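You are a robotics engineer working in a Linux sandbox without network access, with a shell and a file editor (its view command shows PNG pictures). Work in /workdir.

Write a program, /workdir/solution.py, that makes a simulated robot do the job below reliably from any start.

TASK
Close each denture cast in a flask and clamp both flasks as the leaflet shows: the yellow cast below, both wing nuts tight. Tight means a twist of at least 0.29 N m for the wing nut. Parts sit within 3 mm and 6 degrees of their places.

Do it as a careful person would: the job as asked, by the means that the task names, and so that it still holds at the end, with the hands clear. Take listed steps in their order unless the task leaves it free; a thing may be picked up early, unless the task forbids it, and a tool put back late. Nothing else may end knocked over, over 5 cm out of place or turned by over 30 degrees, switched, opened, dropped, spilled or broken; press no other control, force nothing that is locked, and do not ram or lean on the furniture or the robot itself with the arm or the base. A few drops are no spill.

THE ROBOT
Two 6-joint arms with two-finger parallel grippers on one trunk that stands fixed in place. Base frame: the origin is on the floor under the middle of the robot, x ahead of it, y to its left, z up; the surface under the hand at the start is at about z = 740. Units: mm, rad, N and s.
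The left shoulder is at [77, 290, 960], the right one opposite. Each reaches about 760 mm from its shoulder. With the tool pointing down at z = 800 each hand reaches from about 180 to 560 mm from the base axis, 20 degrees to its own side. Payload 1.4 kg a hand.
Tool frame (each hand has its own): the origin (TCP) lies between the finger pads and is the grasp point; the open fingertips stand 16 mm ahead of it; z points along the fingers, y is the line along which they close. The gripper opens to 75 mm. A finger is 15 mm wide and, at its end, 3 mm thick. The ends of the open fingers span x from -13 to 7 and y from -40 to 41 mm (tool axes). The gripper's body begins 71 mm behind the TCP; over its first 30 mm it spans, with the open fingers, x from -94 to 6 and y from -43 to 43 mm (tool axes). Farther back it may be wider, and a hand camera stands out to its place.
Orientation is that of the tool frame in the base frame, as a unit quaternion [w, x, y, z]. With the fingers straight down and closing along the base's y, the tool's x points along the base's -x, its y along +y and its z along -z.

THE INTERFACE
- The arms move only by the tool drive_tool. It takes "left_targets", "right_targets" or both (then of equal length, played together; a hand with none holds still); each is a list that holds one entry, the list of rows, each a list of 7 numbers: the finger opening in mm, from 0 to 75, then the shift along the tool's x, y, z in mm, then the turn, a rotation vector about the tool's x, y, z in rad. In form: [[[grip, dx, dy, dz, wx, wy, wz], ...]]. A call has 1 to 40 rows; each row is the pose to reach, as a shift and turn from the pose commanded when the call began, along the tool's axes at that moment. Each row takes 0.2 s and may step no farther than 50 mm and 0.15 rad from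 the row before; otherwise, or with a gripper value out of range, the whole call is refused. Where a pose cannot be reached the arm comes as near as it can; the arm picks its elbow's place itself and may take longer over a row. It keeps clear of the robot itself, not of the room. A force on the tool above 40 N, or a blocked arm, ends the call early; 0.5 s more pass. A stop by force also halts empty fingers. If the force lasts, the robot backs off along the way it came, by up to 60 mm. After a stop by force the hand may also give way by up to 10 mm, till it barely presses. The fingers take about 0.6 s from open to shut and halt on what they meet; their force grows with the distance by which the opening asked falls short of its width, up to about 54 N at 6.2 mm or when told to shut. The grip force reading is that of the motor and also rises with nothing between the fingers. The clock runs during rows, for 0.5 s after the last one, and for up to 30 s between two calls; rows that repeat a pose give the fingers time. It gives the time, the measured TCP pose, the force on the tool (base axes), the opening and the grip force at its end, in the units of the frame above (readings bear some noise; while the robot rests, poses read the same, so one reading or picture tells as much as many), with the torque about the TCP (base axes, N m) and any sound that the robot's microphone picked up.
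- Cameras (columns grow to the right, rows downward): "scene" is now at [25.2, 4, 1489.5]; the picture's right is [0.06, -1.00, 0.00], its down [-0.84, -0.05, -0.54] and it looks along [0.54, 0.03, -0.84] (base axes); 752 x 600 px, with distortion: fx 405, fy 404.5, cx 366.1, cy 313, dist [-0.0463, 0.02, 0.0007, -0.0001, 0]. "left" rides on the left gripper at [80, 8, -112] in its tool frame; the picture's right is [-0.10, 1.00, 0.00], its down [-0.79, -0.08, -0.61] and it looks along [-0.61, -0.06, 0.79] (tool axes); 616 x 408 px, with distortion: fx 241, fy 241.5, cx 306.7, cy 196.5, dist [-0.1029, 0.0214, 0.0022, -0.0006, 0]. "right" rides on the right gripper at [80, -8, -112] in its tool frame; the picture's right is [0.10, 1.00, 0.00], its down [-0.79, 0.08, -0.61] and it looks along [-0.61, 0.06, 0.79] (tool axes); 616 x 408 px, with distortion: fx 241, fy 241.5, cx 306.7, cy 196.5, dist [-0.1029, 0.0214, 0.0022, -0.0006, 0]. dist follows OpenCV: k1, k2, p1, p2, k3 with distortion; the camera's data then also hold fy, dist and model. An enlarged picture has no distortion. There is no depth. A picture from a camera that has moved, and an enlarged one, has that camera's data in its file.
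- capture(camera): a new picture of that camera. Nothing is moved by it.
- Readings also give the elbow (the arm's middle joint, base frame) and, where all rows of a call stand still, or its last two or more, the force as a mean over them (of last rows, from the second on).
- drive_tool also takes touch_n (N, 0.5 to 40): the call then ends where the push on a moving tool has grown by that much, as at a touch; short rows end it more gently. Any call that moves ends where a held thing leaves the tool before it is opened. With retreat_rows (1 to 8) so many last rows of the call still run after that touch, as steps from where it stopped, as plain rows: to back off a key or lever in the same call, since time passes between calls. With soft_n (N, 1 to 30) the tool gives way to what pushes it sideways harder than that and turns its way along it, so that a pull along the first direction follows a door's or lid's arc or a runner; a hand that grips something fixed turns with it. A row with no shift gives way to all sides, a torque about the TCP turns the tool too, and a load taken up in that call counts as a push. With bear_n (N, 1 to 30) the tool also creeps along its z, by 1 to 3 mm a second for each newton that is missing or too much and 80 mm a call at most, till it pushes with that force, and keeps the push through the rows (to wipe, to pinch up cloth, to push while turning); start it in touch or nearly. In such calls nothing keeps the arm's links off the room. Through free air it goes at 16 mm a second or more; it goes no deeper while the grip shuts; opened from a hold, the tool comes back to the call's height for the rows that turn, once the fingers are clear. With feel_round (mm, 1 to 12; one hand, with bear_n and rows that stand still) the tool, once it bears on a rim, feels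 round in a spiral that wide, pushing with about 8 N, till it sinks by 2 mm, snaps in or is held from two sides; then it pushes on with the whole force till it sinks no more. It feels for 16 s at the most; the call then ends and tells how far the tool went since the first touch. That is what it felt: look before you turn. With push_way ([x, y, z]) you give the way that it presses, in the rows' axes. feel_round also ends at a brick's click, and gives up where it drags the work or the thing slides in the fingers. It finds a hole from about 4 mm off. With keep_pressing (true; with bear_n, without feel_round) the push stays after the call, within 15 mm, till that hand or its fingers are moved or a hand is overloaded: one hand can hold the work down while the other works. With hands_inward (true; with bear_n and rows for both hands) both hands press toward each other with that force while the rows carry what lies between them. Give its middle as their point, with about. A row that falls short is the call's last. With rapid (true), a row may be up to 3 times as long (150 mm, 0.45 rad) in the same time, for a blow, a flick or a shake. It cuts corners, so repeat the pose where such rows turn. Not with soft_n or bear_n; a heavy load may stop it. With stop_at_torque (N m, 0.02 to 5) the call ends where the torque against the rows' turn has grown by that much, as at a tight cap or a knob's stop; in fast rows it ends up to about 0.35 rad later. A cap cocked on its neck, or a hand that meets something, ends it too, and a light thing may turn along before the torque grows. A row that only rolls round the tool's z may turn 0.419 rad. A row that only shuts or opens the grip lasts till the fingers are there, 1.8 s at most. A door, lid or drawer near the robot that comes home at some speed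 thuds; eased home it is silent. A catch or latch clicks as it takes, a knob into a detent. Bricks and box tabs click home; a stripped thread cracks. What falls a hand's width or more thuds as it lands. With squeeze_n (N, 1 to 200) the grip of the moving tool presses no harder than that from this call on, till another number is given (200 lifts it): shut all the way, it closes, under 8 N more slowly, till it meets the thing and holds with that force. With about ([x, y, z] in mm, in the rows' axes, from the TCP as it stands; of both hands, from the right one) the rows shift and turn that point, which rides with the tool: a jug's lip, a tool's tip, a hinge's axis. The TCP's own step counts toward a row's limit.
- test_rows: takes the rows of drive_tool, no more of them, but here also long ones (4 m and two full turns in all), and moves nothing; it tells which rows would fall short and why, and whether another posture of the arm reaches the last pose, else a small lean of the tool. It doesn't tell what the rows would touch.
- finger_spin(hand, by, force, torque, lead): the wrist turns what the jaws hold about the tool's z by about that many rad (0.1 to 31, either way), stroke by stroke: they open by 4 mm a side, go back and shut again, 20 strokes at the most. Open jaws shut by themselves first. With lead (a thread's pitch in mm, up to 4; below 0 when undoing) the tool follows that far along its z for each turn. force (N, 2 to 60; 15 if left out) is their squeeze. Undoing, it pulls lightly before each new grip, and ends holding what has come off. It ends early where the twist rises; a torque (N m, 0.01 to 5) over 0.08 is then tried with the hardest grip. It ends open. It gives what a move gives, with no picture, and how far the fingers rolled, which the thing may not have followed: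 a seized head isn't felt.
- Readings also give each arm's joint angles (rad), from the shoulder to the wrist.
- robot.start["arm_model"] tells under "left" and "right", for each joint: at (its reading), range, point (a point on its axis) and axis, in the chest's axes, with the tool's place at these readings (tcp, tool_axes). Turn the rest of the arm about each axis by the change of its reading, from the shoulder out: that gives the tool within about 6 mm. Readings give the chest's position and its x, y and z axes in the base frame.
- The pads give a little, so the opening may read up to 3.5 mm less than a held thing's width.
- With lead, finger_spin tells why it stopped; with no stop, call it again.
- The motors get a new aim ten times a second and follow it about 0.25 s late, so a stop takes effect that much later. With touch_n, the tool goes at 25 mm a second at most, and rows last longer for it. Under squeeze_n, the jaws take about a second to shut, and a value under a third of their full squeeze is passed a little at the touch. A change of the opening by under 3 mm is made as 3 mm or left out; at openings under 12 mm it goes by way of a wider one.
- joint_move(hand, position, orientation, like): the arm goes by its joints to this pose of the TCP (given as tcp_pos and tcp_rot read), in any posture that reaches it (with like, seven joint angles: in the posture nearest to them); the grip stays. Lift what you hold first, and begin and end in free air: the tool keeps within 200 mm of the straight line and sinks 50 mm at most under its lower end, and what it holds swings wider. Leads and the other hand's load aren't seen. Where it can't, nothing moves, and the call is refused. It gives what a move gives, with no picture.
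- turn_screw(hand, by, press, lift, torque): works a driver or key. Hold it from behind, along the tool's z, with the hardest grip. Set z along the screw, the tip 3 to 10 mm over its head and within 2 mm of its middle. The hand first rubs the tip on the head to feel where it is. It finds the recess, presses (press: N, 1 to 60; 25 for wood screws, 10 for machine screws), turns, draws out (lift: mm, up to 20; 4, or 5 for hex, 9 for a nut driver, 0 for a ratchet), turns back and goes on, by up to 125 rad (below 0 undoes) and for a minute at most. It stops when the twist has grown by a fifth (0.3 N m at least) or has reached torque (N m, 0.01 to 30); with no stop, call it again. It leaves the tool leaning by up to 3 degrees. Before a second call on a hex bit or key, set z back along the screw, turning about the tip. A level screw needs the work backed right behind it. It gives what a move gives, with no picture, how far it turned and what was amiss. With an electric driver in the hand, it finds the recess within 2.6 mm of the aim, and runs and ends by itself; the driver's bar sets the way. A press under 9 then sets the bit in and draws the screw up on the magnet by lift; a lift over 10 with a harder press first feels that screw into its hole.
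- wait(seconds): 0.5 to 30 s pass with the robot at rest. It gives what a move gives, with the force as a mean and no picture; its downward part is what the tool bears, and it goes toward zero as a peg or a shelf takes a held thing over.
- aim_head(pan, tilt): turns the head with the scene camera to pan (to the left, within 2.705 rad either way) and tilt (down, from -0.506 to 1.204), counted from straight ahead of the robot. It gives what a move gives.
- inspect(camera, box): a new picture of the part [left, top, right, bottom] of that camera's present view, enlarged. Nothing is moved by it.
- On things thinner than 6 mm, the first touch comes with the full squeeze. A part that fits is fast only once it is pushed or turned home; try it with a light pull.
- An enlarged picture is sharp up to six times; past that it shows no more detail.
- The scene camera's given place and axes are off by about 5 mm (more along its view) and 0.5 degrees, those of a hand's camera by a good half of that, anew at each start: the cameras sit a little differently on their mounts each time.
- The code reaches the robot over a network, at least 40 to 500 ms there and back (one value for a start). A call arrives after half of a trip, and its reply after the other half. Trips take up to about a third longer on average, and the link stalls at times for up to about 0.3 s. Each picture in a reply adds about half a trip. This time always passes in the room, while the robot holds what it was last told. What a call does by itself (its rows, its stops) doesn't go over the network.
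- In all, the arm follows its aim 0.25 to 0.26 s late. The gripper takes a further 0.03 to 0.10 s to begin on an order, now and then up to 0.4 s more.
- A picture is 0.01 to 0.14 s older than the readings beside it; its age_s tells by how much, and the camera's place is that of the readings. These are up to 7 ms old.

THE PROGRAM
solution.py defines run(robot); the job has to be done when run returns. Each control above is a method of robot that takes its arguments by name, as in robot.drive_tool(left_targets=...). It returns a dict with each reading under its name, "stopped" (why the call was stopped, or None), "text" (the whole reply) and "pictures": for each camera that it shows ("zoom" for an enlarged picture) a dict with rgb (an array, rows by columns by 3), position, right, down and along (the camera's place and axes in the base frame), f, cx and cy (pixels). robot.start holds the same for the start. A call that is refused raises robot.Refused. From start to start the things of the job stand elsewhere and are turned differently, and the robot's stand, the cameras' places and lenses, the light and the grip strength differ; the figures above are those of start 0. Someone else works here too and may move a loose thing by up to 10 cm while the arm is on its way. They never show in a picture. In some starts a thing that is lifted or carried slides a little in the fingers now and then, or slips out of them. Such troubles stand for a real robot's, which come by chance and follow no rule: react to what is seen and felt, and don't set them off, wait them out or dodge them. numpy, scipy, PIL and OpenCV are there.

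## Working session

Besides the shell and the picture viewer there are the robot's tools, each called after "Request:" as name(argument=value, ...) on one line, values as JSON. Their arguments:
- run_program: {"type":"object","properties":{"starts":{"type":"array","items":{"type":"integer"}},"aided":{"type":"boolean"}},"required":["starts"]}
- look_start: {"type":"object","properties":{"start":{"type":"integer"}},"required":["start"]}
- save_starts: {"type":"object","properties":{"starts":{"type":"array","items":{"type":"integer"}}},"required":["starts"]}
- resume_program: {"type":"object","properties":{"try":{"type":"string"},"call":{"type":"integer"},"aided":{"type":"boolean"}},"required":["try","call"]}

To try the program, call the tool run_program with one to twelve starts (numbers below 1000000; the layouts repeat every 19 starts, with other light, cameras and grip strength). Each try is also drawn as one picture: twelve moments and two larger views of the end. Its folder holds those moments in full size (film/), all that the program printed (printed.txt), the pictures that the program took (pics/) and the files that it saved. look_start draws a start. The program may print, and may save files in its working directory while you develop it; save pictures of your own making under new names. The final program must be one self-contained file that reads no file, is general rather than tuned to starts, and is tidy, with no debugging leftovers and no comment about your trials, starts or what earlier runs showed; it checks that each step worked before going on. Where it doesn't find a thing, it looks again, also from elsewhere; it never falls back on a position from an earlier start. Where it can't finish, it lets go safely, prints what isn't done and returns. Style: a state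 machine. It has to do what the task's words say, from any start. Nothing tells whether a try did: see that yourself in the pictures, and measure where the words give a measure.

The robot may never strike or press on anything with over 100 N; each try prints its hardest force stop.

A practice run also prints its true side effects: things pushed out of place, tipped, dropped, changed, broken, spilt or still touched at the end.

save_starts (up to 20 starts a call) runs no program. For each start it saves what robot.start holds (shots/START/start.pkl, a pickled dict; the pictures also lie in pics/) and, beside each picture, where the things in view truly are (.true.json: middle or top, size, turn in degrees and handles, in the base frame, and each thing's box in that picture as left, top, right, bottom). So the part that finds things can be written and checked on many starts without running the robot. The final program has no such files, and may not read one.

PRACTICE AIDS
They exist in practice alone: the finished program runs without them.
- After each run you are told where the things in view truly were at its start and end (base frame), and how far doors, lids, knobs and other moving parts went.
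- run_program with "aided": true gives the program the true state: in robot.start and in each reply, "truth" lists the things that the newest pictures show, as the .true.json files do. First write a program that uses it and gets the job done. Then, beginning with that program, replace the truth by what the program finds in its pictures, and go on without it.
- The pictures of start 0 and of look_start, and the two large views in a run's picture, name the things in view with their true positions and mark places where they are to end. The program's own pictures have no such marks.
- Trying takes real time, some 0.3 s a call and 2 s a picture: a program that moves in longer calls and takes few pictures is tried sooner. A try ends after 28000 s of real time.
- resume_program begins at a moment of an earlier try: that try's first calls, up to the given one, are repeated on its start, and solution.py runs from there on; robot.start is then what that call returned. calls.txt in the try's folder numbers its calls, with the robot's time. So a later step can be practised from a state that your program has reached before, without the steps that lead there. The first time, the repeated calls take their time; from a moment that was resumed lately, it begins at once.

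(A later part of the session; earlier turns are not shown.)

Request:
run_program(starts=[19,20,21,22,23,24,25,26,27,28], aided=true)

```text
start 19: the program ran to its end; ended at 7 s after 9 calls; force stops 0; side effects: none; picture: runs/013_start19/film.png
truly, at the start (base frame, mm): flask clamp middle [520.0, -22.0, 838.0], turned -52.0 degrees; flask bottom middle [315.0, 179.0, 753.0], turned -91.0 degrees; yellow denture cast middle [320.0, -368.0, 753.0], turned 177.0 degrees; flask ring middle [391.0, 390.0, 756.0], turned -94.0 degrees; flask lid middle [381.0, -210.0, 745.0], turned -53.0 degrees; flask bottom middle [520.0, 171.0, 753.0], turned 175.0 degrees; blue denture cast middle [420.0, -334.0, 753.0], turned 154.0 degrees; flask ring middle [553.0, 322.0, 756.0], turned 8.0 degrees; flask lid middle [578.0, -246.0, 745.0], turned 116.0 degrees; pressure plate middle [319.0, -7.0, 745.0], turned -76.0 degrees; red yoke middle [589.0, -383.0, 746.0], turned -33.0 degrees; green spring middle [653.0, 78.0, 755.0], turned -118.0 degrees; green spring middle [652.0, 147.0, 755.0], turned 158.0 degrees; wing nut middle [537.0, 428.0, 751.0], turned 130.0 degrees; wing nut middle [748.0, 287.0, 751.0], turned 156.0 degrees
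truly, at the end (base frame, mm): flask clamp middle [520.0, -22.0, 838.0], turned -52.0 degrees; flask bottom middle [315.0, 179.0, 753.0], turned -91.0 degrees; yellow denture cast middle [320.0, -368.0, 753.0], turned 177.0 degrees; flask ring middle [391.0, 390.0, 756.0], turned -94.0 degrees; flask lid middle [381.0, -210.0, 745.0], turned -53.0 degrees; flask bottom middle [520.0, 171.0, 753.0], turned 175.0 degrees; blue denture cast middle [420.0, -334.0, 753.0], turned 154.0 degrees; flask ring middle [553.0, 322.0, 756.0], turned 8.0 degrees; flask lid middle [578.0, -246.0, 745.0], turned 116.0 degrees; pressure plate middle [319.0, -7.0, 745.0], turned -76.0 degrees; red yoke middle [589.0, -383.0, 746.0], turned -33.0 degrees; green spring middle [653.0, 78.0, 755.0], turned -118.0 degrees; green spring middle [652.0, 147.0, 755.0], turned 158.0 degrees; wing nut middle [537.0, 428.0, 751.0], turned 130.0 degrees; wing nut middle [748.0, 287.0, 751.0], turned 156.0 degrees; green cast middle [339.0, -850.0, 753.0], turned -84.0 degrees

start 20: the program ran to its end; ended at 6 s after 9 calls; force stops 0; side effects: none; picture: runs/013_start20/film.png
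truly, at the start (base frame, mm): flask clamp middle [468.0, 32.0, 838.0], turned -97.0 degrees; flask bottom middle [387.0, 243.0, 753.0], turned 5.0 degrees; yellow denture cast middle [320.0, -373.0, 753.0], turned 60.0 degrees; flask ring middle [348.0, 399.0, 756.0], turned 8.0 degrees; flask lid middle [295.0, -189.0, 745.0], turned -33.0 degrees; flask bottom middle [627.0, 468.0, 753.0], turned 67.0 degrees; blue denture cast middle [477.0, -353.0, 753.0], turned 115.0 degrees; flask ring middle [513.0, 285.0, 756.0], turned 12.0 degrees; flask lid middle [479.0, -137.0, 745.0], turned 79.0 degrees; pressure plate middle [310.0, 9.0, 745.0], turned -90.0 degrees; red yoke middle [598.0, -134.0, 746.0], turned -82.0 degrees; green spring middle [578.0, 165.0, 755.0], turned 145.0 degrees; green spring middle [599.0, 106.0, 755.0], turned -172.0 degrees; wing nut middle [498.0, 181.0, 751.0], turned -112.0 degrees; wing nut middle [468.0, 414.0, 751.0], turned 41.0 degrees
truly, at the end (base frame, mm): flask clamp middle [468.0, 32.0, 838.0], turned -97.0 degrees; flask bottom middle [387.0, 243.0, 753.0], turned 5.0 degrees; yellow denture cast middle [320.0, -373.0, 753.0], turned 60.0 degrees; flask ring middle [348.0, 399.0, 756.0], turned 8.0 degrees; flask lid middle [295.0, -189.0, 745.0], turned -33.0 degrees; flask bottom middle [627.0, 468.0, 753.0], turned 67.0 degrees; blue denture cast middle [477.0, -353.0, 753.0], turned 115.0 degrees; flask ring middle [513.0, 285.0, 756.0], turned 12.0 degrees; flask lid middle [479.0, -137.0, 745.0], turned 79.0 degrees; pressure plate middle [310.0, 9.0, 745.0], turned -90.0 degrees; red yoke middle [598.0, -134.0, 746.0], turned -82.0 degrees; green spring middle [578.0, 165.0, 755.0], turned 145.0 degrees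; green spring middle [599.0, 106.0, 755.0], turned -172.0 degrees; wing nut middle [498.0, 181.0, 751.0], turned -112.0 degrees; wing nut middle [468.0, 414.0, 751.0], turned 41.0 degrees; green cast middle [338.0, -850.0, 753.0], turned -84.0 degrees

start 21: the program ran to its end; ended at 7 s after 9 calls; force stops 0; side effects: none; picture: runs/013_start21/film.png
truly, at the start (base frame, mm): flask clamp middle [453.0, -104.0, 838.0], turned -90.0 degrees; flask bottom middle [351.0, 64.0, 753.0], turned 15.0 degrees; yellow denture cast middle [406.0, -556.0, 753.0], turned -51.0 degrees; flask ring middle [349.0, 222.0, 756.0], turned 69.0 degrees; flask lid middle [361.0, -277.0, 745.0], turned 130.0 degrees; flask bottom middle [498.0, 63.0, 753.0], turned 86.0 degrees; blue denture cast middle [430.0, -421.0, 753.0], turned 63.0 degrees; flask ring middle [597.0, 195.0, 756.0], turned -93.0 degrees; flask lid middle [505.0, -311.0, 745.0], turned -10.0 degrees; pressure plate middle [334.0, -102.0, 745.0], turned -80.0 degrees; red yoke middle [609.0, -101.0, 746.0], turned 82.0 degrees; green spring middle [545.0, -160.0, 755.0], turned 73.0 degrees; green spring middle [431.0, 332.0, 755.0], turned -42.0 degrees; wing nut middle [519.0, 327.0, 751.0], turned 55.0 degrees; wing nut middle [594.0, 59.0, 751.0], turned -152.0 degrees
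truly, at the end (base frame, mm): flask clamp middle [453.0, -104.0, 838.0], turned -90.0 degrees; flask bottom middle [351.0, 64.0, 753.0], turned 15.0 degrees; yellow denture cast middle [406.0, -556.0, 753.0], turned -51.0 degrees; flask ring middle [349.0, 222.0, 756.0], turned 69.0 degrees; flask lid middle [361.0, -277.0, 745.0], turned 130.0 degrees; flask bottom middle [498.0, 63.0, 753.0], turned 86.0 degrees; blue denture cast middle [430.0, -421.0, 753.0], turned 63.0 degrees; flask ring middle [597.0, 195.0, 756.0], turned -93.0 degrees; flask lid middle [505.0, -311.0, 745.0], turned -10.0 degrees; pressure plate middle [334.0, -102.0, 745.0], turned -80.0 degrees; red yoke middle [609.0, -101.0, 746.0], turned 82.0 degrees; green spring middle [545.0, -160.0, 755.0], turned 73.0 degrees; green spring middle [431.0, 332.0, 755.0], turned -42.0 degrees; wing nut middle [519.0, 327.0, 751.0], turned 55.0 degrees; wing nut middle [594.0, 59.0, 751.0], turned -152.0 degrees

start 22: the program ran to its end; ended at 8 s after 9 calls; force stops 0; side effects: none; picture: runs/013_start22/film.png
truly, at the start (base frame, mm): flask clamp middle [481.0, -113.0, 838.0], turned -72.0 degrees; flask bottom middle [281.0, 140.0, 753.0], turned 59.0 degrees; yellow denture cast middle [343.0, -356.0, 753.0], turned 83.0 degrees; flask ring middle [540.0, 414.0, 756.0], turned 155.0 degrees; flask lid middle [308.0, -225.0, 745.0], turned -138.0 degrees; flask bottom middle [408.0, 78.0, 753.0], turned -95.0 degrees; blue denture cast middle [433.0, -455.0, 753.0], turned -65.0 degrees; flask ring middle [577.0, 240.0, 756.0], turned -98.0 degrees; flask lid middle [526.0, -289.0, 745.0], turned -84.0 degrees; pressure plate middle [301.0, -36.0,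 745.0], turned -82.0 degrees; red yoke middle [575.0, -443.0, 746.0], turned -170.0 degrees; green spring middle [388.0, 224.0, 755.0], turned 17.0 degrees; green spring middle [346.0, 248.0, 755.0], turned 6.0 degrees; wing nut middle [545.0, 65.0, 751.0], turned 18.0 degrees; wing nut middle [341.0, 348.0, 751.0], turned -93.0 degrees; leaflet middle [696.0, -134.0, 873.0], turned -93.0 degrees
truly, at the end (base frame, mm): flask clamp middle [481.0, -113.0, 838.0], turned -72.0 degrees; flask bottom middle [281.0, 140.0, 753.0], turned 59.0 degrees; yellow denture cast middle [343.0, -356.0, 753.0], turned 83.0 degrees; flask ring middle [540.0, 414.0, 756.0], turned 155.0 degrees; flask lid middle [308.0, -225.0, 745.0], turned -138.0 degrees; flask bottom middle [408.0, 78.0, 753.0], turned -95.0 degrees; blue denture cast middle [433.0, -455.0, 753.0], turned -65.0 degrees; flask ring middle [577.0, 240.0, 756.0], turned -98.0 degrees; flask lid middle [526.0, -289.0, 745.0], turned -84.0 degrees; pressure plate middle [301.0, -36.0, 745.0], turned -82.0 degrees; red yoke middle [575.0, -443.0, 746.0], turned -170.0 degrees; green spring middle [388.0, 224.0, 755.0], turned 17.0 degrees; green spring middle [346.0, 248.0, 755.0], turned 6.0 degrees; wing nut middle [545.0, 65.0, 751.0], turned 18.0 degrees; wing nut middle [341.0, 348.0, 751.0], turned -93.0 degrees

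start 23: the program ran to its end; ended at 7 s after 9 calls; force stops 0; side effects: none; picture: runs/013_start23/film.png
truly, at the start (base frame, mm): flask clamp middle [481.0, -187.0, 838.0], turned 15.0 degrees; flask bottom middle [351.0, 29.0, 753.0], turned -91.0 degrees; yellow denture cast middle [321.0, -511.0, 753.0], turned 9.0 degrees; flask ring middle [323.0, 194.0, 756.0], turned -15.0 degrees; flask lid middle [352.0, -397.0, 745.0], turned -104.0 degrees; flask bottom middle [519.0, 31.0, 753.0], turned -157.0 degrees; blue denture cast middle [506.0, -518.0, 753.0], turned 105.0 degrees; flask ring middle [466.0, 181.0, 756.0], turned -15.0 degrees; flask lid middle [493.0, -363.0, 745.0], turned 173.0 degrees; pressure plate middle [323.0, -199.0, 745.0], turned -76.0 degrees; red yoke middle [611.0, -382.0, 746.0], turned -69.0 degrees; green spring middle [561.0, 216.0, 755.0], turned -80.0 degrees; green spring middle [442.0, -54.0, 755.0], turned -177.0 degrees; wing nut middle [624.0, -35.0, 751.0], turned -118.0 degrees; wing nut middle [618.0, 230.0, 751.0], turned -40.0 degrees
truly, at the end (base frame, mm): flask clamp middle [481.0, -187.0, 838.0], turned 15.0 degrees; flask bottom middle [351.0, 29.0, 753.0], turned -91.0 degrees; yellow denture cast middle [321.0, -511.0, 753.0], turned 9.0 degrees; flask ring middle [323.0, 194.0, 756.0], turned -15.0 degrees; flask lid middle [352.0, -397.0, 745.0], turned -104.0 degrees; flask bottom middle [519.0, 31.0, 753.0], turned -157.0 degrees; blue denture cast middle [506.0, -518.0, 753.0], turned 105.0 degrees; flask ring middle [466.0, 181.0, 756.0], turned -15.0 degrees; flask lid middle [493.0, -363.0, 745.0], turned 173.0 degrees; pressure plate middle [323.0, -199.0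, 745.0], turned -76.0 degrees; red yoke middle [611.0, -382.0, 746.0], turned -69.0 degrees; green spring middle [561.0, 216.0, 755.0], turned -80.0 degrees; green spring middle [442.0, -54.0, 755.0], turned -177.0 degrees; wing nut middle [624.0, -35.0, 751.0], turned -118.0 degrees; wing nut middle [618.0, 230.0, 751.0], turned -40.0 degrees

start 24: the program ran to its end; ended at 6 s after 9 calls; force stops 0; side effects: none; picture: runs/013_start24/film.png
truly, at the start (base frame, mm): flask clamp middle [536.0, -149.0, 838.0], turned 3.0 degrees; flask bottom middle [455.0, 353.0, 753.0], turned -87.0 degrees; yellow denture cast middle [353.0, -383.0, 753.0], turned -9.0 degrees; flask ring middle [380.0, 186.0, 756.0], turned 72.0 degrees; flask lid middle [333.0, -255.0, 745.0], turned -115.0 degrees; flask bottom middle [541.0, 108.0, 753.0], turned -65.0 degrees; blue denture cast middle [478.0, -451.0, 753.0], turned -159.0 degrees; flask ring middle [673.0, 288.0, 756.0], turned -13.0 degrees; flask lid middle [489.0, -290.0, 745.0], turned 13.0 degrees; pressure plate middle [324.0, -57.0, 745.0], turned 102.0 degrees; red yoke middle [616.0, -483.0, 746.0], turned -126.0 degrees; green spring middle [721.0, 108.0, 755.0], turned 60.0 degrees; green spring middle [462.0, 1.0, 755.0], turned 11.0 degrees; wing nut middle [488.0, 207.0, 751.0], turned -164.0 degrees; wing nut middle [541.0, -43.0, 751.0], turned 60.0 degrees
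truly, at the end (base frame, mm): flask clamp middle [536.0, -149.0, 838.0], turned 3.0 degrees; flask bottom middle [455.0, 353.0, 753.0], turned -87.0 degrees; yellow denture cast middle [353.0, -383.0, 753.0], turned -9.0 degrees; flask ring middle [380.0, 186.0, 756.0], turned 72.0 degrees; flask lid middle [333.0, -255.0, 745.0], turned -115.0 degrees; flask bottom middle [541.0, 108.0, 753.0], turned -65.0 degrees; blue denture cast middle [478.0, -451.0, 753.0], turned -159.0 degrees; flask ring middle [673.0, 288.0, 756.0], turned -13.0 degrees; flask lid middle [489.0, -290.0, 745.0], turned 13.0 degrees; pressure plate middle [324.0, -57.0, 745.0], turned 102.0 degrees; red yoke middle [616.0, -483.0, 746.0], turned -126.0 degrees; green spring middle [721.0, 108.0, 755.0], turned 60.0 degrees; green spring middle [462.0, 1.0, 755.0], turned 11.0 degrees; wing nut middle [488.0, 207.0, 751.0], turned -164.0 degrees; wing nut middle [541.0, -43.0, 751.0], turned 60.0 degrees

start 25: the program ran to its end; ended at 11 s after 9 calls; force stops 0; side effects: none; picture: runs/013_start25/film.png
truly, at the start (base frame, mm): flask clamp middle [462.0, 6.0, 838.0], turned -96.0 degrees; flask bottom middle [328.0, 241.0, 753.0], turned -8.0 degrees; yellow denture cast middle [490.0, -449.0, 753.0], turned 33.0 degrees; flask ring middle [371.0, 466.0, 756.0], turned 36.0 degrees; flask lid middle [330.0, -203.0, 745.0], turned -161.0 degrees; flask bottom middle [452.0, 183.0, 753.0], turned -80.0 degrees; blue denture cast middle [484.0, -339.0, 753.0], turned 11.0 degrees; flask ring middle [565.0, 300.0, 756.0], turned -90.0 degrees; flask lid middle [473.0, -167.0, 745.0], turned -122.0 degrees; pressure plate middle [314.0, 5.0, 745.0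], turned -83.0 degrees; red yoke middle [576.0, -137.0, 746.0], turned -99.0 degrees; green spring middle [606.0, 75.0, 755.0], turned -99.0 degrees; green spring middle [558.0, 468.0, 755.0], turned 92.0 degrees; wing nut middle [555.0, 195.0, 751.0], turned 132.0 degrees; wing nut middle [699.0, 365.0, 751.0], turned 7.0 degrees
truly, at the end (base frame, mm): flask clamp middle [462.0, 6.0, 838.0], turned -96.0 degrees; flask bottom middle [328.0, 241.0, 753.0], turned -8.0 degrees; yellow denture cast middle [490.0, -449.0, 753.0], turned 33.0 degrees; flask ring middle [371.0, 466.0, 756.0], turned 36.0 degrees; flask lid middle [330.0, -203.0, 745.0], turned -161.0 degrees; flask bottom middle [452.0, 183.0, 753.0], turned -80.0 degrees; blue denture cast middle [484.0, -339.0, 753.0], turned 11.0 degrees; flask ring middle [565.0, 300.0, 756.0], turned -90.0 degrees; flask lid middle [473.0, -167.0, 745.0], turned -122.0 degrees; pressure plate middle [314.0, 5.0, 745.0], turned -83.0 degrees; red yoke middle [576.0, -137.0, 746.0], turned -99.0 degrees; green spring middle [606.0, 75.0, 755.0], turned -99.0 degrees; green spring middle [558.0, 468.0, 755.0], turned 92.0 degrees; wing nut middle [555.0, 195.0, 751.0], turned 132.0 degrees; wing nut middle [699.0, 365.0, 751.0], turned 7.0 degrees; green cast middle [338.0, -850.0, 753.0], turned -84.0 degrees

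start 26: the program ran to its end; ended at 9 s after 9 calls; force stops 0; side effects: none; picture: runs/013_start26/film.png
truly, at the start (base frame, mm): flask clamp middle [512.0, -34.0, 838.0], turned -70.0 degrees; flask bottom middle [354.0, 243.0, 753.0], turned -10.0 degrees; yellow denture cast middle [394.0, -383.0, 753.0], turned 165.0 degrees; flask ring middle [461.0, 411.0, 756.0], turned -180.0 degrees; flask lid middle [398.0, -230.0, 745.0], turned -90.0 degrees; flask bottom middle [540.0, 135.0, 753.0], turned 172.0 degrees; blue denture cast middle [534.0, -384.0, 753.0], turned 177.0 degrees; flask ring middle [551.0, 284.0, 756.0], turned 96.0 degrees; flask lid middle [499.0, -250.0, 745.0], turned -90.0 degrees; pressure plate middle [374.0, -83.0, 745.0], turned -91.0 degrees; red yoke middle [627.0, -312.0, 746.0], turned 100.0 degrees; green spring middle [555.0, 412.0, 755.0], turned 171.0 degrees; green spring middle [407.0, 137.0, 755.0], turned -74.0 degrees; wing nut middle [736.0, 247.0, 751.0], turned 52.0 degrees; wing nut middle [710.0, 88.0, 751.0], turned 92.0 degrees
truly, at the end (base frame, mm): flask clamp middle [512.0, -34.0, 838.0], turned -70.0 degrees; flask bottom middle [354.0, 243.0, 753.0], turned -10.0 degrees; yellow denture cast middle [394.0, -383.0, 753.0], turned 165.0 degrees; flask ring middle [461.0, 411.0, 756.0], turned -180.0 degrees; flask lid middle [398.0, -230.0, 745.0], turned -90.0 degrees; flask bottom middle [540.0, 135.0, 753.0], turned 172.0 degrees; blue denture cast middle [534.0, -384.0, 753.0], turned 177.0 degrees; flask ring middle [551.0, 284.0, 756.0], turned 96.0 degrees; flask lid middle [499.0, -250.0, 745.0], turned -90.0 degrees; pressure plate middle [374.0, -83.0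, 745.0], turned -91.0 degrees; red yoke middle [627.0, -312.0, 746.0], turned 100.0 degrees; green spring middle [555.0, 412.0, 755.0], turned 171.0 degrees; green spring middle [407.0, 137.0, 755.0], turned -74.0 degrees; wing nut middle [736.0, 247.0, 751.0], turned 52.0 degrees; wing nut middle [710.0, 88.0, 751.0], turned 92.0 degrees

start 27: the program ran to its end; ended at 8 s after 9 calls; force stops 0; side effects: none; picture: runs/013_start27/film.png
truly, at the start (base frame, mm): flask clamp middle [503.0, -32.0, 838.0], turned -93.0 degrees; flask bottom middle [399.0, 130.0, 753.0], turned -90.0 degrees; yellow denture cast middle [382.0, -403.0, 753.0], turned 140.0 degrees; flask ring middle [405.0, 345.0, 756.0], turned 77.0 degrees; flask lid middle [394.0, -248.0, 745.0], turned -170.0 degrees; flask bottom middle [517.0, 145.0, 753.0], turned 178.0 degrees; blue denture cast middle [596.0, -384.0, 753.0], turned -14.0 degrees; flask ring middle [569.0, 266.0, 756.0], turned 97.0 degrees; flask lid middle [519.0, -254.0, 745.0], turned 85.0 degrees; pressure plate middle [365.0, -75.0, 745.0], turned -99.0 degrees; red yoke middle [630.0, -233.0, 746.0], turned -105.0 degrees; green spring middle [624.0, -22.0, 755.0], turned 103.0 degrees; green spring middle [330.0, 54.0, 755.0], turned 91.0 degrees; wing nut middle [453.0, 247.0, 751.0], turned 8.0 degrees; wing nut middle [667.0, 310.0, 751.0], turned 73.0 degrees
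truly, at the end (base frame, mm): flask clamp middle [503.0, -32.0, 838.0], turned -93.0 degrees; flask bottom middle [399.0, 130.0, 753.0], turned -90.0 degrees; yellow denture cast middle [382.0, -403.0, 753.0], turned 140.0 degrees; flask ring middle [405.0, 345.0, 756.0], turned 77.0 degrees; flask lid middle [394.0, -248.0, 745.0], turned -170.0 degrees; flask bottom middle [517.0, 145.0, 753.0], turned 178.0 degrees; blue denture cast middle [596.0, -384.0, 753.0], turned -14.0 degrees; flask ring middle [569.0, 266.0, 756.0], turned 97.0 degrees; flask lid middle [519.0, -254.0, 745.0], turned 85.0 degrees; pressure plate middle [365.0, -75.0, 745.0], turned -99.0 degrees; red yoke middle [630.0, -233.0, 746.0], turned -105.0 degrees; green spring middle [624.0, -22.0, 755.0], turned 103.0 degrees; green spring middle [330.0, 54.0, 755.0], turned 91.0 degrees; wing nut middle [453.0, 247.0, 751.0], turned 8.0 degrees; wing nut middle [667.0, 310.0, 751.0], turned 73.0 degrees

start 28: the program ran to its end; ended at 9 s after 9 calls; force stops 0; side effects: none; picture: runs/013_start28/film.png
truly, at the start (base frame, mm): flask clamp middle [512.0, -38.0, 838.0], turned 104.0 degrees; flask bottom middle [300.0, 154.0, 753.0], turned -114.0 degrees; yellow denture cast middle [452.0, -445.0, 753.0], turned -47.0 degrees; flask ring middle [313.0, 379.0, 756.0], turned -145.0 degrees; flask lid middle [289.0, -186.0, 745.0], turned -157.0 degrees; flask bottom middle [462.0, 154.0, 753.0], turned 87.0 degrees; blue denture cast middle [322.0, -392.0, 753.0], turned -30.0 degrees; flask ring middle [499.0, 283.0, 756.0], turned 106.0 degrees; flask lid middle [438.0, -238.0, 745.0], turned 70.0 degrees; pressure plate middle [333.0, 27.0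, 745.0], turned 6.0 degrees; red yoke middle [584.0, -299.0, 746.0], turned 42.0 degrees; green spring middle [400.0, 241.0, 755.0], turned 32.0 degrees; green spring middle [631.0, 314.0, 755.0], turned -82.0 degrees; wing nut middle [431.0, 389.0, 751.0], turned 126.0 degrees; wing nut middle [471.0, 458.0, 751.0], turned -10.0 degrees; leaflet middle [727.0, 29.0, 873.0], turned -86.0 degrees
truly, at the end (base frame, mm): flask clamp middle [512.0, -38.0, 838.0], turned 104.0 degrees; flask bottom middle [300.0, 154.0, 753.0], turned -114.0 degrees; yellow denture cast middle [452.0, -445.0, 753.0], turned -47.0 degrees; flask ring middle [313.0, 379.0, 756.0], turned -145.0 degrees; flask lid middle [289.0, -186.0, 745.0], turned -157.0 degrees; flask bottom middle [462.0, 154.0, 753.0], turned 87.0 degrees; blue denture cast middle [322.0, -392.0, 753.0], turned -30.0 degrees; flask ring middle [499.0, 283.0, 756.0], turned 106.0 degrees; flask lid middle [438.0, -238.0, 745.0], turned 70.0 degrees; pressure plate middle [333.0, 27.0, 745.0], turned 6.0 degrees; red yoke middle [584.0, -299.0, 746.0], turned 42.0 degrees; green spring middle [400.0, 241.0, 755.0], turned 32.0 degrees; green spring middle [631.0, 314.0, 755.0], turned -82.0 degrees; wing nut middle [431.0, 389.0, 751.0], turned 126.0 degrees; wing nut middle [471.0, 458.0, 751.0], turned -10.0 degrees; green cast middle [288.0, -850.0, 753.0], turned -84.0 degrees
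```

Request:
run_program(starts=[29,30,31,32,33,34,35,36,37], aided=true)

```text
start 29: the program ran to its end; ended at 7 s after 9 calls; force stops 0; side effects: none; picture: runs/014_start29/film.png
truly, at the start (base frame, mm): flask clamp middle [502.0, -58.0, 838.0], turned -90.0 degrees; flask bottom middle [391.0, 188.0, 753.0], turned -1.0 degrees; yellow denture cast middle [374.0, -378.0, 753.0], turned 72.0 degrees; flask ring middle [386.0, 369.0, 756.0], turned -147.0 degrees; flask lid middle [375.0, -196.0, 745.0], turned -84.0 degrees; flask bottom middle [552.0, 118.0, 753.0], turned 163.0 degrees; blue denture cast middle [578.0, -474.0, 753.0], turned -50.0 degrees; flask ring middle [580.0, 344.0, 756.0], turned -134.0 degrees; flask lid middle [520.0, -305.0, 745.0], turned 94.0 degrees; pressure plate middle [380.0, 31.0, 745.0], turned 97.0 degrees; red yoke middle [691.0, -375.0, 746.0], turned -74.0 degrees; green spring middle [573.0, -210.0, 755.0], turned -44.0 degrees; green spring middle [480.0, 229.0, 755.0], turned -93.0 degrees; wing nut middle [607.0, -26.0, 751.0], turned 142.0 degrees; wing nut middle [622.0, 225.0, 751.0], turned -40.0 degrees
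truly, at the end (base frame, mm): flask clamp middle [502.0, -58.0, 838.0], turned -90.0 degrees; flask bottom middle [391.0, 188.0, 753.0], turned -1.0 degrees; yellow denture cast middle [374.0, -378.0, 753.0], turned 72.0 degrees; flask ring middle [386.0, 369.0, 756.0], turned -147.0 degrees; flask lid middle [375.0, -196.0, 745.0], turned -84.0 degrees; flask bottom middle [552.0, 118.0, 753.0], turned 163.0 degrees; blue denture cast middle [578.0, -474.0, 753.0], turned -50.0 degrees; flask ring middle [580.0, 344.0, 756.0], turned -134.0 degrees; flask lid middle [520.0, -305.0, 745.0], turned 94.0 degrees; pressure plate middle [380.0, 31.0, 745.0], turned 97.0 degrees; red yoke middle [691.0, -375.0, 746.0], turned -74.0 degrees; green spring middle [573.0, -210.0, 755.0], turned -44.0 degrees; green spring middle [480.0, 229.0, 755.0], turned -93.0 degrees; wing nut middle [607.0, -26.0, 751.0], turned 142.0 degrees; wing nut middle [622.0, 225.0, 751.0], turned -40.0 degrees

start 30: the program ran to its end; ended at 8 s after 9 calls; force stops 0; side effects: none; picture: runs/014_start30/film.png
truly, at the start (base frame, mm): flask clamp middle [476.0, -45.0, 838.0], turned -89.0 degrees; flask bottom middle [336.0, 217.0, 753.0], turned -173.0 degrees; yellow denture cast middle [326.0, -407.0, 753.0], turned -105.0 degrees; flask ring middle [314.0, 383.0, 756.0], turned 137.0 degrees; flask lid middle [323.0, -169.0, 745.0], turned -74.0 degrees; flask bottom middle [575.0, 116.0, 753.0], turned 171.0 degrees; blue denture cast middle [460.0, -378.0, 753.0], turned -105.0 degrees; flask ring middle [498.0, 284.0, 756.0], turned -79.0 degrees; flask lid middle [461.0, -238.0, 745.0], turned 168.0 degrees; pressure plate middle [361.0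, 60.0, 745.0], turned -80.0 degrees; red yoke middle [632.0, -344.0, 746.0], turned 67.0 degrees; green spring middle [603.0, -118.0, 755.0], turned 128.0 degrees; green spring middle [672.0, 218.0, 755.0], turned -146.0 degrees; wing nut middle [647.0, -86.0, 751.0], turned 93.0 degrees; wing nut middle [615.0, 418.0, 751.0], turned 131.0 degrees
truly, at the end (base frame, mm): flask clamp middle [476.0, -45.0, 838.0], turned -89.0 degrees; flask bottom middle [336.0, 217.0, 753.0], turned -173.0 degrees; yellow denture cast middle [326.0, -407.0, 753.0], turned -105.0 degrees; flask ring middle [314.0, 383.0, 756.0], turned 137.0 degrees; flask lid middle [323.0, -169.0, 745.0], turned -74.0 degrees; flask bottom middle [575.0, 116.0, 753.0], turned 171.0 degrees; blue denture cast middle [460.0, -378.0, 753.0], turned -105.0 degrees; flask ring middle [498.0, 284.0, 756.0], turned -79.0 degrees; flask lid middle [461.0, -238.0, 745.0], turned 168.0 degrees; pressure plate middle [361.0, 60.0, 745.0], turned -80.0 degrees; red yoke middle [632.0, -344.0, 746.0], turned 67.0 degrees; green spring middle [603.0, -118.0, 755.0], turned 128.0 degrees; green spring middle [672.0, 218.0, 755.0], turned -146.0 degrees; wing nut middle [647.0, -86.0, 751.0], turned 93.0 degrees; wing nut middle [615.0, 418.0, 751.0], turned 131.0 degrees; green cast middle [338.0, -850.0, 753.0], turned -84.0 degrees

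start 31: the program ran to its end; ended at 6 s after 9 calls; force stops 0; side effects: none; picture: runs/014_start31/film.png
truly, at the start (base frame, mm): flask clamp middle [468.0, 8.0, 838.0], turned -86.0 degrees; flask bottom middle [364.0, 176.0, 753.0], turned -173.0 degrees; yellow denture cast middle [426.0, -371.0, 753.0], turned 131.0 degrees; flask ring middle [330.0, 394.0, 756.0], turned 173.0 degrees; flask lid middle [359.0, -169.0, 745.0], turned -95.0 degrees; flask bottom middle [587.0, 210.0, 753.0], turned -96.0 degrees; blue denture cast middle [483.0, -203.0, 753.0], turned 141.0 degrees; flask ring middle [718.0, 305.0, 756.0], turned 141.0 degrees; flask lid middle [599.0, -11.0, 745.0], turned -95.0 degrees; pressure plate middle [303.0, 3.0, 745.0], turned 93.0 degrees; red yoke middle [595.0, -231.0, 746.0], turned -71.0 degrees; green spring middle [301.0, 261.0, 755.0], turned 174.0 degrees; green spring middle [415.0, 406.0, 755.0], turned -113.0 degrees; wing nut middle [510.0, 403.0, 751.0], turned -54.0 degrees; wing nut middle [603.0, 315.0, 751.0], turned 123.0 degrees
truly, at the end (base frame, mm): flask clamp middle [468.0, 8.0, 838.0], turned -86.0 degrees; flask bottom middle [364.0, 176.0, 753.0], turned -173.0 degrees; yellow denture cast middle [426.0, -371.0, 753.0], turned 131.0 degrees; flask ring middle [330.0, 394.0, 756.0], turned 173.0 degrees; flask lid middle [359.0, -169.0, 745.0], turned -95.0 degrees; flask bottom middle [587.0, 210.0, 753.0], turned -96.0 degrees; blue denture cast middle [483.0, -203.0, 753.0], turned 141.0 degrees; flask ring middle [718.0, 305.0, 756.0], turned 141.0 degrees; flask lid middle [599.0, -11.0, 745.0], turned -95.0 degrees; pressure plate middle [303.0, 3.0, 745.0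], turned 93.0 degrees; red yoke middle [595.0, -231.0, 746.0], turned -71.0 degrees; green spring middle [301.0, 261.0, 755.0], turned 174.0 degrees; green spring middle [415.0, 406.0, 755.0], turned -113.0 degrees; wing nut middle [510.0, 403.0, 751.0], turned -54.0 degrees; wing nut middle [603.0, 315.0, 751.0], turned 123.0 degrees; green cast middle [338.0, -850.0, 753.0], turned -84.0 degrees

start 32: the program ran to its end; ended at 8 s after 9 calls; force stops 0; side effects: none; picture: runs/014_start32/film.png
truly, at the start (base frame, mm): flask clamp middle [553.0, -92.0, 838.0], turned -10.0 degrees; flask bottom middle [393.0, 138.0, 753.0], turned -73.0 degrees; yellow denture cast middle [444.0, -307.0, 753.0], turned 62.0 degrees; flask ring middle [387.0, 264.0, 756.0], turned -87.0 degrees; flask lid middle [387.0, -191.0, 745.0], turned -82.0 degrees; flask bottom middle [635.0, 315.0, 753.0], turned -88.0 degrees; blue denture cast middle [500.0, -441.0, 753.0], turned -15.0 degrees; flask ring middle [515.0, 405.0, 756.0], turned 95.0 degrees; flask lid middle [622.0, -429.0, 745.0], turned 28.0 degrees; pressure plate middle [378.0, -35.0, 745.0], turned -102.0 degrees; red yoke middle [682.0, -330.0, 746.0], turned -176.0 degrees; green spring middle [426.0, 398.0, 755.0], turned 30.0 degrees; green spring middle [502.0, 239.0, 755.0], turned 133.0 degrees; wing nut middle [756.0, 293.0, 751.0], turned 5.0 degrees; wing nut middle [501.0, 34.0, 751.0], turned 4.0 degrees
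truly, at the end (base frame, mm): flask clamp middle [553.0, -92.0, 838.0], turned -10.0 degrees; flask bottom middle [393.0, 138.0, 753.0], turned -73.0 degrees; yellow denture cast middle [444.0, -307.0, 753.0], turned 62.0 degrees; flask ring middle [387.0, 264.0, 756.0], turned -87.0 degrees; flask lid middle [387.0, -191.0, 745.0], turned -82.0 degrees; flask bottom middle [635.0, 315.0, 753.0], turned -88.0 degrees; blue denture cast middle [500.0, -441.0, 753.0], turned -15.0 degrees; flask ring middle [515.0, 405.0, 756.0], turned 95.0 degrees; flask lid middle [622.0, -429.0, 745.0], turned 28.0 degrees; pressure plate middle [378.0, -35.0, 745.0], turned -102.0 degrees; red yoke middle [682.0, -330.0, 746.0], turned -176.0 degrees; green spring middle [426.0, 398.0, 755.0], turned 30.0 degrees; green spring middle [502.0, 239.0, 755.0], turned 133.0 degrees; wing nut middle [756.0, 293.0, 751.0], turned 5.0 degrees; wing nut middle [501.0, 34.0, 751.0], turned 4.0 degrees

start 33: the program ran to its end; ended at 6 s after 9 calls; force stops 0; side effects: none; picture: runs/014_start33/film.png
truly, at the start (base frame, mm): flask clamp middle [485.0, -212.0, 838.0], turned -87.0 degrees; flask bottom middle [319.0, 5.0, 753.0], turned -138.0 degrees; yellow denture cast middle [353.0, -507.0, 753.0], turned 43.0 degrees; flask ring middle [318.0, 170.0, 756.0], turned -117.0 degrees; flask lid middle [315.0, -367.0, 745.0], turned 3.0 degrees; flask bottom middle [486.0, 30.0, 753.0], turned 146.0 degrees; blue denture cast middle [490.0, -540.0, 753.0], turned 12.0 degrees; flask ring middle [513.0, 204.0, 756.0], turned 93.0 degrees; flask lid middle [494.0, -387.0, 745.0], turned 162.0 degrees; pressure plate middle [334.0, -195.0, 745.0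], turned -126.0 degrees; red yoke middle [617.0, -531.0, 746.0], turned -136.0 degrees; green spring middle [550.0, -65.0, 755.0], turned -88.0 degrees; green spring middle [626.0, -78.0, 755.0], turned -94.0 degrees; wing nut middle [630.0, -126.0, 751.0], turned -20.0 degrees; wing nut middle [723.0, 182.0, 751.0], turned 87.0 degrees
truly, at the end (base frame, mm): flask clamp middle [485.0, -212.0, 838.0], turned -87.0 degrees; flask bottom middle [319.0, 5.0, 753.0], turned -138.0 degrees; yellow denture cast middle [353.0, -507.0, 753.0], turned 43.0 degrees; flask ring middle [318.0, 170.0, 756.0], turned -117.0 degrees; flask lid middle [315.0, -367.0, 745.0], turned 3.0 degrees; flask bottom middle [486.0, 30.0, 753.0], turned 146.0 degrees; blue denture cast middle [490.0, -540.0, 753.0], turned 12.0 degrees; flask ring middle [513.0, 204.0, 756.0], turned 93.0 degrees; flask lid middle [494.0, -387.0, 745.0], turned 162.0 degrees; pressure plate middle [334.0, -195.0, 745.0], turned -126.0 degrees; red yoke middle [617.0, -531.0, 746.0], turned -136.0 degrees; green spring middle [550.0, -65.0, 755.0], turned -88.0 degrees; green spring middle [626.0, -78.0, 755.0], turned -94.0 degrees; wing nut middle [630.0, -126.0, 751.0], turned -20.0 degrees; wing nut middle [723.0, 182.0, 751.0], turned 87.0 degrees

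start 34: the program ran to its end; ended at 7 s after 9 calls; force stops 0; side effects: none; picture: runs/014_start34/film.png
truly, at the start (base frame, mm): flask clamp middle [476.0, -217.0, 838.0], turned -93.0 degrees; flask bottom middle [442.0, 190.0, 753.0], turned -5.0 degrees; yellow denture cast middle [313.0, -544.0, 753.0], turned 175.0 degrees; flask ring middle [302.0, 116.0, 756.0], turned -118.0 degrees; flask lid middle [335.0, -357.0, 745.0], turned -113.0 degrees; flask bottom middle [483.0, 24.0, 753.0], turned 21.0 degrees; flask ring middle [608.0, -9.0, 756.0], turned -99.0 degrees; flask lid middle [468.0, -377.0, 745.0], turned -97.0 degrees; pressure plate middle [353.0, -161.0, 745.0], turned 78.0 degrees; red yoke middle [606.0, -585.0, 746.0], turned -104.0 degrees; green spring middle [558.0, 190.0, 755.0], turned -117.0 degrees; green spring middle [643.0, -244.0, 755.0], turned -49.0 degrees; wing nut middle [667.0, 93.0, 751.0], turned -103.0 degrees; wing nut middle [548.0, 260.0, 751.0], turned 37.0 degrees
truly, at the end (base frame, mm): flask clamp middle [476.0, -217.0, 838.0], turned -93.0 degrees; flask bottom middle [442.0, 190.0, 753.0], turned -5.0 degrees; yellow denture cast middle [313.0, -544.0, 753.0], turned 175.0 degrees; flask ring middle [302.0, 116.0, 756.0], turned -118.0 degrees; flask lid middle [335.0, -357.0, 745.0], turned -113.0 degrees; flask bottom middle [483.0, 24.0, 753.0], turned 21.0 degrees; blue denture cast middle [588.0, -446.0, 753.0], turned 13.0 degrees; flask ring middle [608.0, -9.0, 756.0], turned -99.0 degrees; flask lid middle [468.0, -377.0, 745.0], turned -97.0 degrees; pressure plate middle [353.0, -161.0, 745.0], turned 78.0 degrees; red yoke middle [606.0, -585.0, 746.0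], turned -104.0 degrees; green spring middle [558.0, 190.0, 755.0], turned -117.0 degrees; green spring middle [643.0, -244.0, 755.0], turned -49.0 degrees; wing nut middle [667.0, 93.0, 751.0], turned -103.0 degrees; wing nut middle [548.0, 260.0, 751.0], turned 37.0 degrees

start 35: the program ran to its end; ended at 6 s after 9 calls; force stops 0; side effects: none; picture: runs/014_start35/film.png
truly, at the start (base frame, mm): flask clamp middle [520.0, -179.0, 838.0], turned 3.0 degrees; flask bottom middle [290.0, 50.0, 753.0], turned 11.0 degrees; yellow denture cast middle [428.0, -553.0, 753.0], turned -137.0 degrees; flask ring middle [282.0, 194.0, 756.0], turned -145.0 degrees; flask lid middle [302.0, -357.0, 745.0], turned 176.0 degrees; flask bottom middle [433.0, 110.0, 753.0], turned 132.0 degrees; blue denture cast middle [321.0, -466.0, 753.0], turned 91.0 degrees; flask ring middle [632.0, 271.0, 756.0], turned -108.0 degrees; flask lid middle [460.0, -401.0, 745.0], turned -10.0 degrees; pressure plate middle [286.0, -196.0, 745.0], turned -67.0 degrees; red yoke middle [569.0, -377.0, 746.0], turned -83.0 degrees; green spring middle [373.0, -182.0, 755.0], turned 107.0 degrees; green spring middle [534.0, 231.0, 755.0], turned 72.0 degrees; wing nut middle [467.0, -47.0, 751.0], turned 21.0 degrees; wing nut middle [541.0, 146.0, 751.0], turned 72.0 degrees
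truly, at the end (base frame, mm): flask clamp middle [520.0, -179.0, 838.0], turned 3.0 degrees; flask bottom middle [290.0, 50.0, 753.0], turned 11.0 degrees; yellow denture cast middle [428.0, -553.0, 753.0], turned -137.0 degrees; flask ring middle [282.0, 194.0, 756.0], turned -145.0 degrees; flask lid middle [302.0, -357.0, 745.0], turned 176.0 degrees; flask bottom middle [433.0, 110.0, 753.0], turned 132.0 degrees; blue denture cast middle [321.0, -466.0, 753.0], turned 91.0 degrees; flask ring middle [632.0, 271.0, 756.0], turned -108.0 degrees; flask lid middle [460.0, -401.0, 745.0], turned -10.0 degrees; pressure plate middle [286.0, -196.0, 745.0], turned -67.0 degrees; red yoke middle [569.0, -377.0, 746.0], turned -83.0 degrees; green spring middle [373.0, -182.0, 755.0], turned 107.0 degrees; green spring middle [534.0, 231.0, 755.0], turned 72.0 degrees; wing nut middle [467.0, -47.0, 751.0], turned 21.0 degrees; wing nut middle [541.0, 146.0, 751.0], turned 72.0 degrees

start 36: the program ran to its end; ended at 8 s after 9 calls; force stops 0; side effects: none; picture: runs/014_start36/film.png
truly, at the start (base frame, mm): flask clamp middle [481.0, -113.0, 838.0], turned 88.0 degrees; flask bottom middle [291.0, 54.0, 753.0], turned -165.0 degrees; yellow denture cast middle [309.0, -520.0, 753.0], turned -18.0 degrees; flask ring middle [317.0, 359.0, 756.0], turned -86.0 degrees; flask lid middle [293.0, -365.0, 745.0], turned -148.0 degrees; flask bottom middle [470.0, 181.0, 753.0], turned -14.0 degrees; blue denture cast middle [448.0, -431.0, 753.0], turned -142.0 degrees; flask ring middle [680.0, 213.0, 756.0], turned -99.0 degrees; flask lid middle [341.0, -185.0, 745.0], turned -62.0 degrees; pressure plate middle [289.0,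 -61.0, 745.0], turned 179.0 degrees; red yoke middle [640.0, -415.0, 746.0], turned -134.0 degrees; green spring middle [382.0, 151.0, 755.0], turned -127.0 degrees; green spring middle [602.0, -69.0, 755.0], turned 62.0 degrees; wing nut middle [572.0, 32.0, 751.0], turned -99.0 degrees; wing nut middle [466.0, 34.0, 751.0], turned -93.0 degrees
truly, at the end (base frame, mm): flask clamp middle [481.0, -113.0, 838.0], turned 88.0 degrees; flask bottom middle [291.0, 54.0, 753.0], turned -165.0 degrees; yellow denture cast middle [309.0, -520.0, 753.0], turned -18.0 degrees; flask ring middle [317.0, 359.0, 756.0], turned -86.0 degrees; flask lid middle [293.0, -365.0, 745.0], turned -148.0 degrees; flask bottom middle [470.0, 181.0, 753.0], turned -14.0 degrees; blue denture cast middle [448.0, -431.0, 753.0], turned -142.0 degrees; flask ring middle [680.0, 213.0, 756.0], turned -99.0 degrees; flask lid middle [341.0, -185.0, 745.0], turned -62.0 degrees; pressure plate middle [289.0, -61.0, 745.0], turned 179.0 degrees; red yoke middle [640.0, -415.0, 746.0], turned -134.0 degrees; green spring middle [382.0, 151.0, 755.0], turned -127.0 degrees; green spring middle [602.0, -69.0, 755.0], turned 62.0 degrees; wing nut middle [572.0, 32.0, 751.0], turned -99.0 degrees; wing nut middle [466.0, 34.0, 751.0], turned -93.0 degrees

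start 37: the program ran to its end; ended at 9 s after 9 calls; force stops 0; side effects: none; picture: runs/014_start37/film.png
truly, at the start (base frame, mm): flask clamp middle [486.0, -213.0, 838.0], turned 6.0 degrees; flask bottom middle [280.0, -4.0, 753.0], turned -90.0 degrees; yellow denture cast middle [284.0, -646.0, 753.0], turned 76.0 degrees; flask ring middle [278.0, 147.0, 756.0], turned -130.0 degrees; flask lid middle [263.0, -488.0, 745.0], turned -70.0 degrees; flask bottom middle [461.0, -20.0, 753.0], turned -56.0 degrees; blue denture cast middle [278.0, -355.0, 753.0], turned 5.0 degrees; flask ring middle [430.0, 156.0, 756.0], turned -88.0 degrees; flask lid middle [444.0, -442.0, 745.0], turned 115.0 degrees; pressure plate middle [327.0, -205.0, 745.0], turned -90.0 degrees; red yoke middle [568.0, -430.0, 746.0], turned 76.0 degrees; green spring middle [479.0, -314.0, 755.0], turned 0.0 degrees; green spring middle [435.0, -351.0, 755.0], turned 80.0 degrees; wing nut middle [561.0, 214.0, 751.0], turned 61.0 degrees; wing nut middle [580.0, 83.0, 751.0], turned -118.0 degrees
truly, at the end (base frame, mm): flask clamp middle [486.0, -213.0, 838.0], turned 6.0 degrees; flask bottom middle [280.0, -4.0, 753.0], turned -90.0 degrees; yellow denture cast middle [284.0, -646.0, 753.0], turned 76.0 degrees; flask ring middle [278.0, 147.0, 756.0], turned -130.0 degrees; flask lid middle [263.0, -488.0, 745.0], turned -70.0 degrees; flask bottom middle [461.0, -20.0, 753.0], turned -56.0 degrees; blue denture cast middle [278.0, -355.0, 753.0], turned 5.0 degrees; flask ring middle [430.0, 156.0, 756.0], turned -88.0 degrees; flask lid middle [444.0, -442.0, 745.0], turned 115.0 degrees; pressure plate middle [327.0, -205.0, 745.0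], turned -90.0 degrees; red yoke middle [568.0, -430.0, 746.0], turned 76.0 degrees; green spring middle [479.0, -314.0, 755.0], turned 0.0 degrees; green spring middle [435.0, -351.0, 755.0], turned 80.0 degrees; wing nut middle [561.0, 214.0, 751.0], turned 61.0 degrees; wing nut middle [580.0, 83.0, 751.0], turned -118.0 degrees
```

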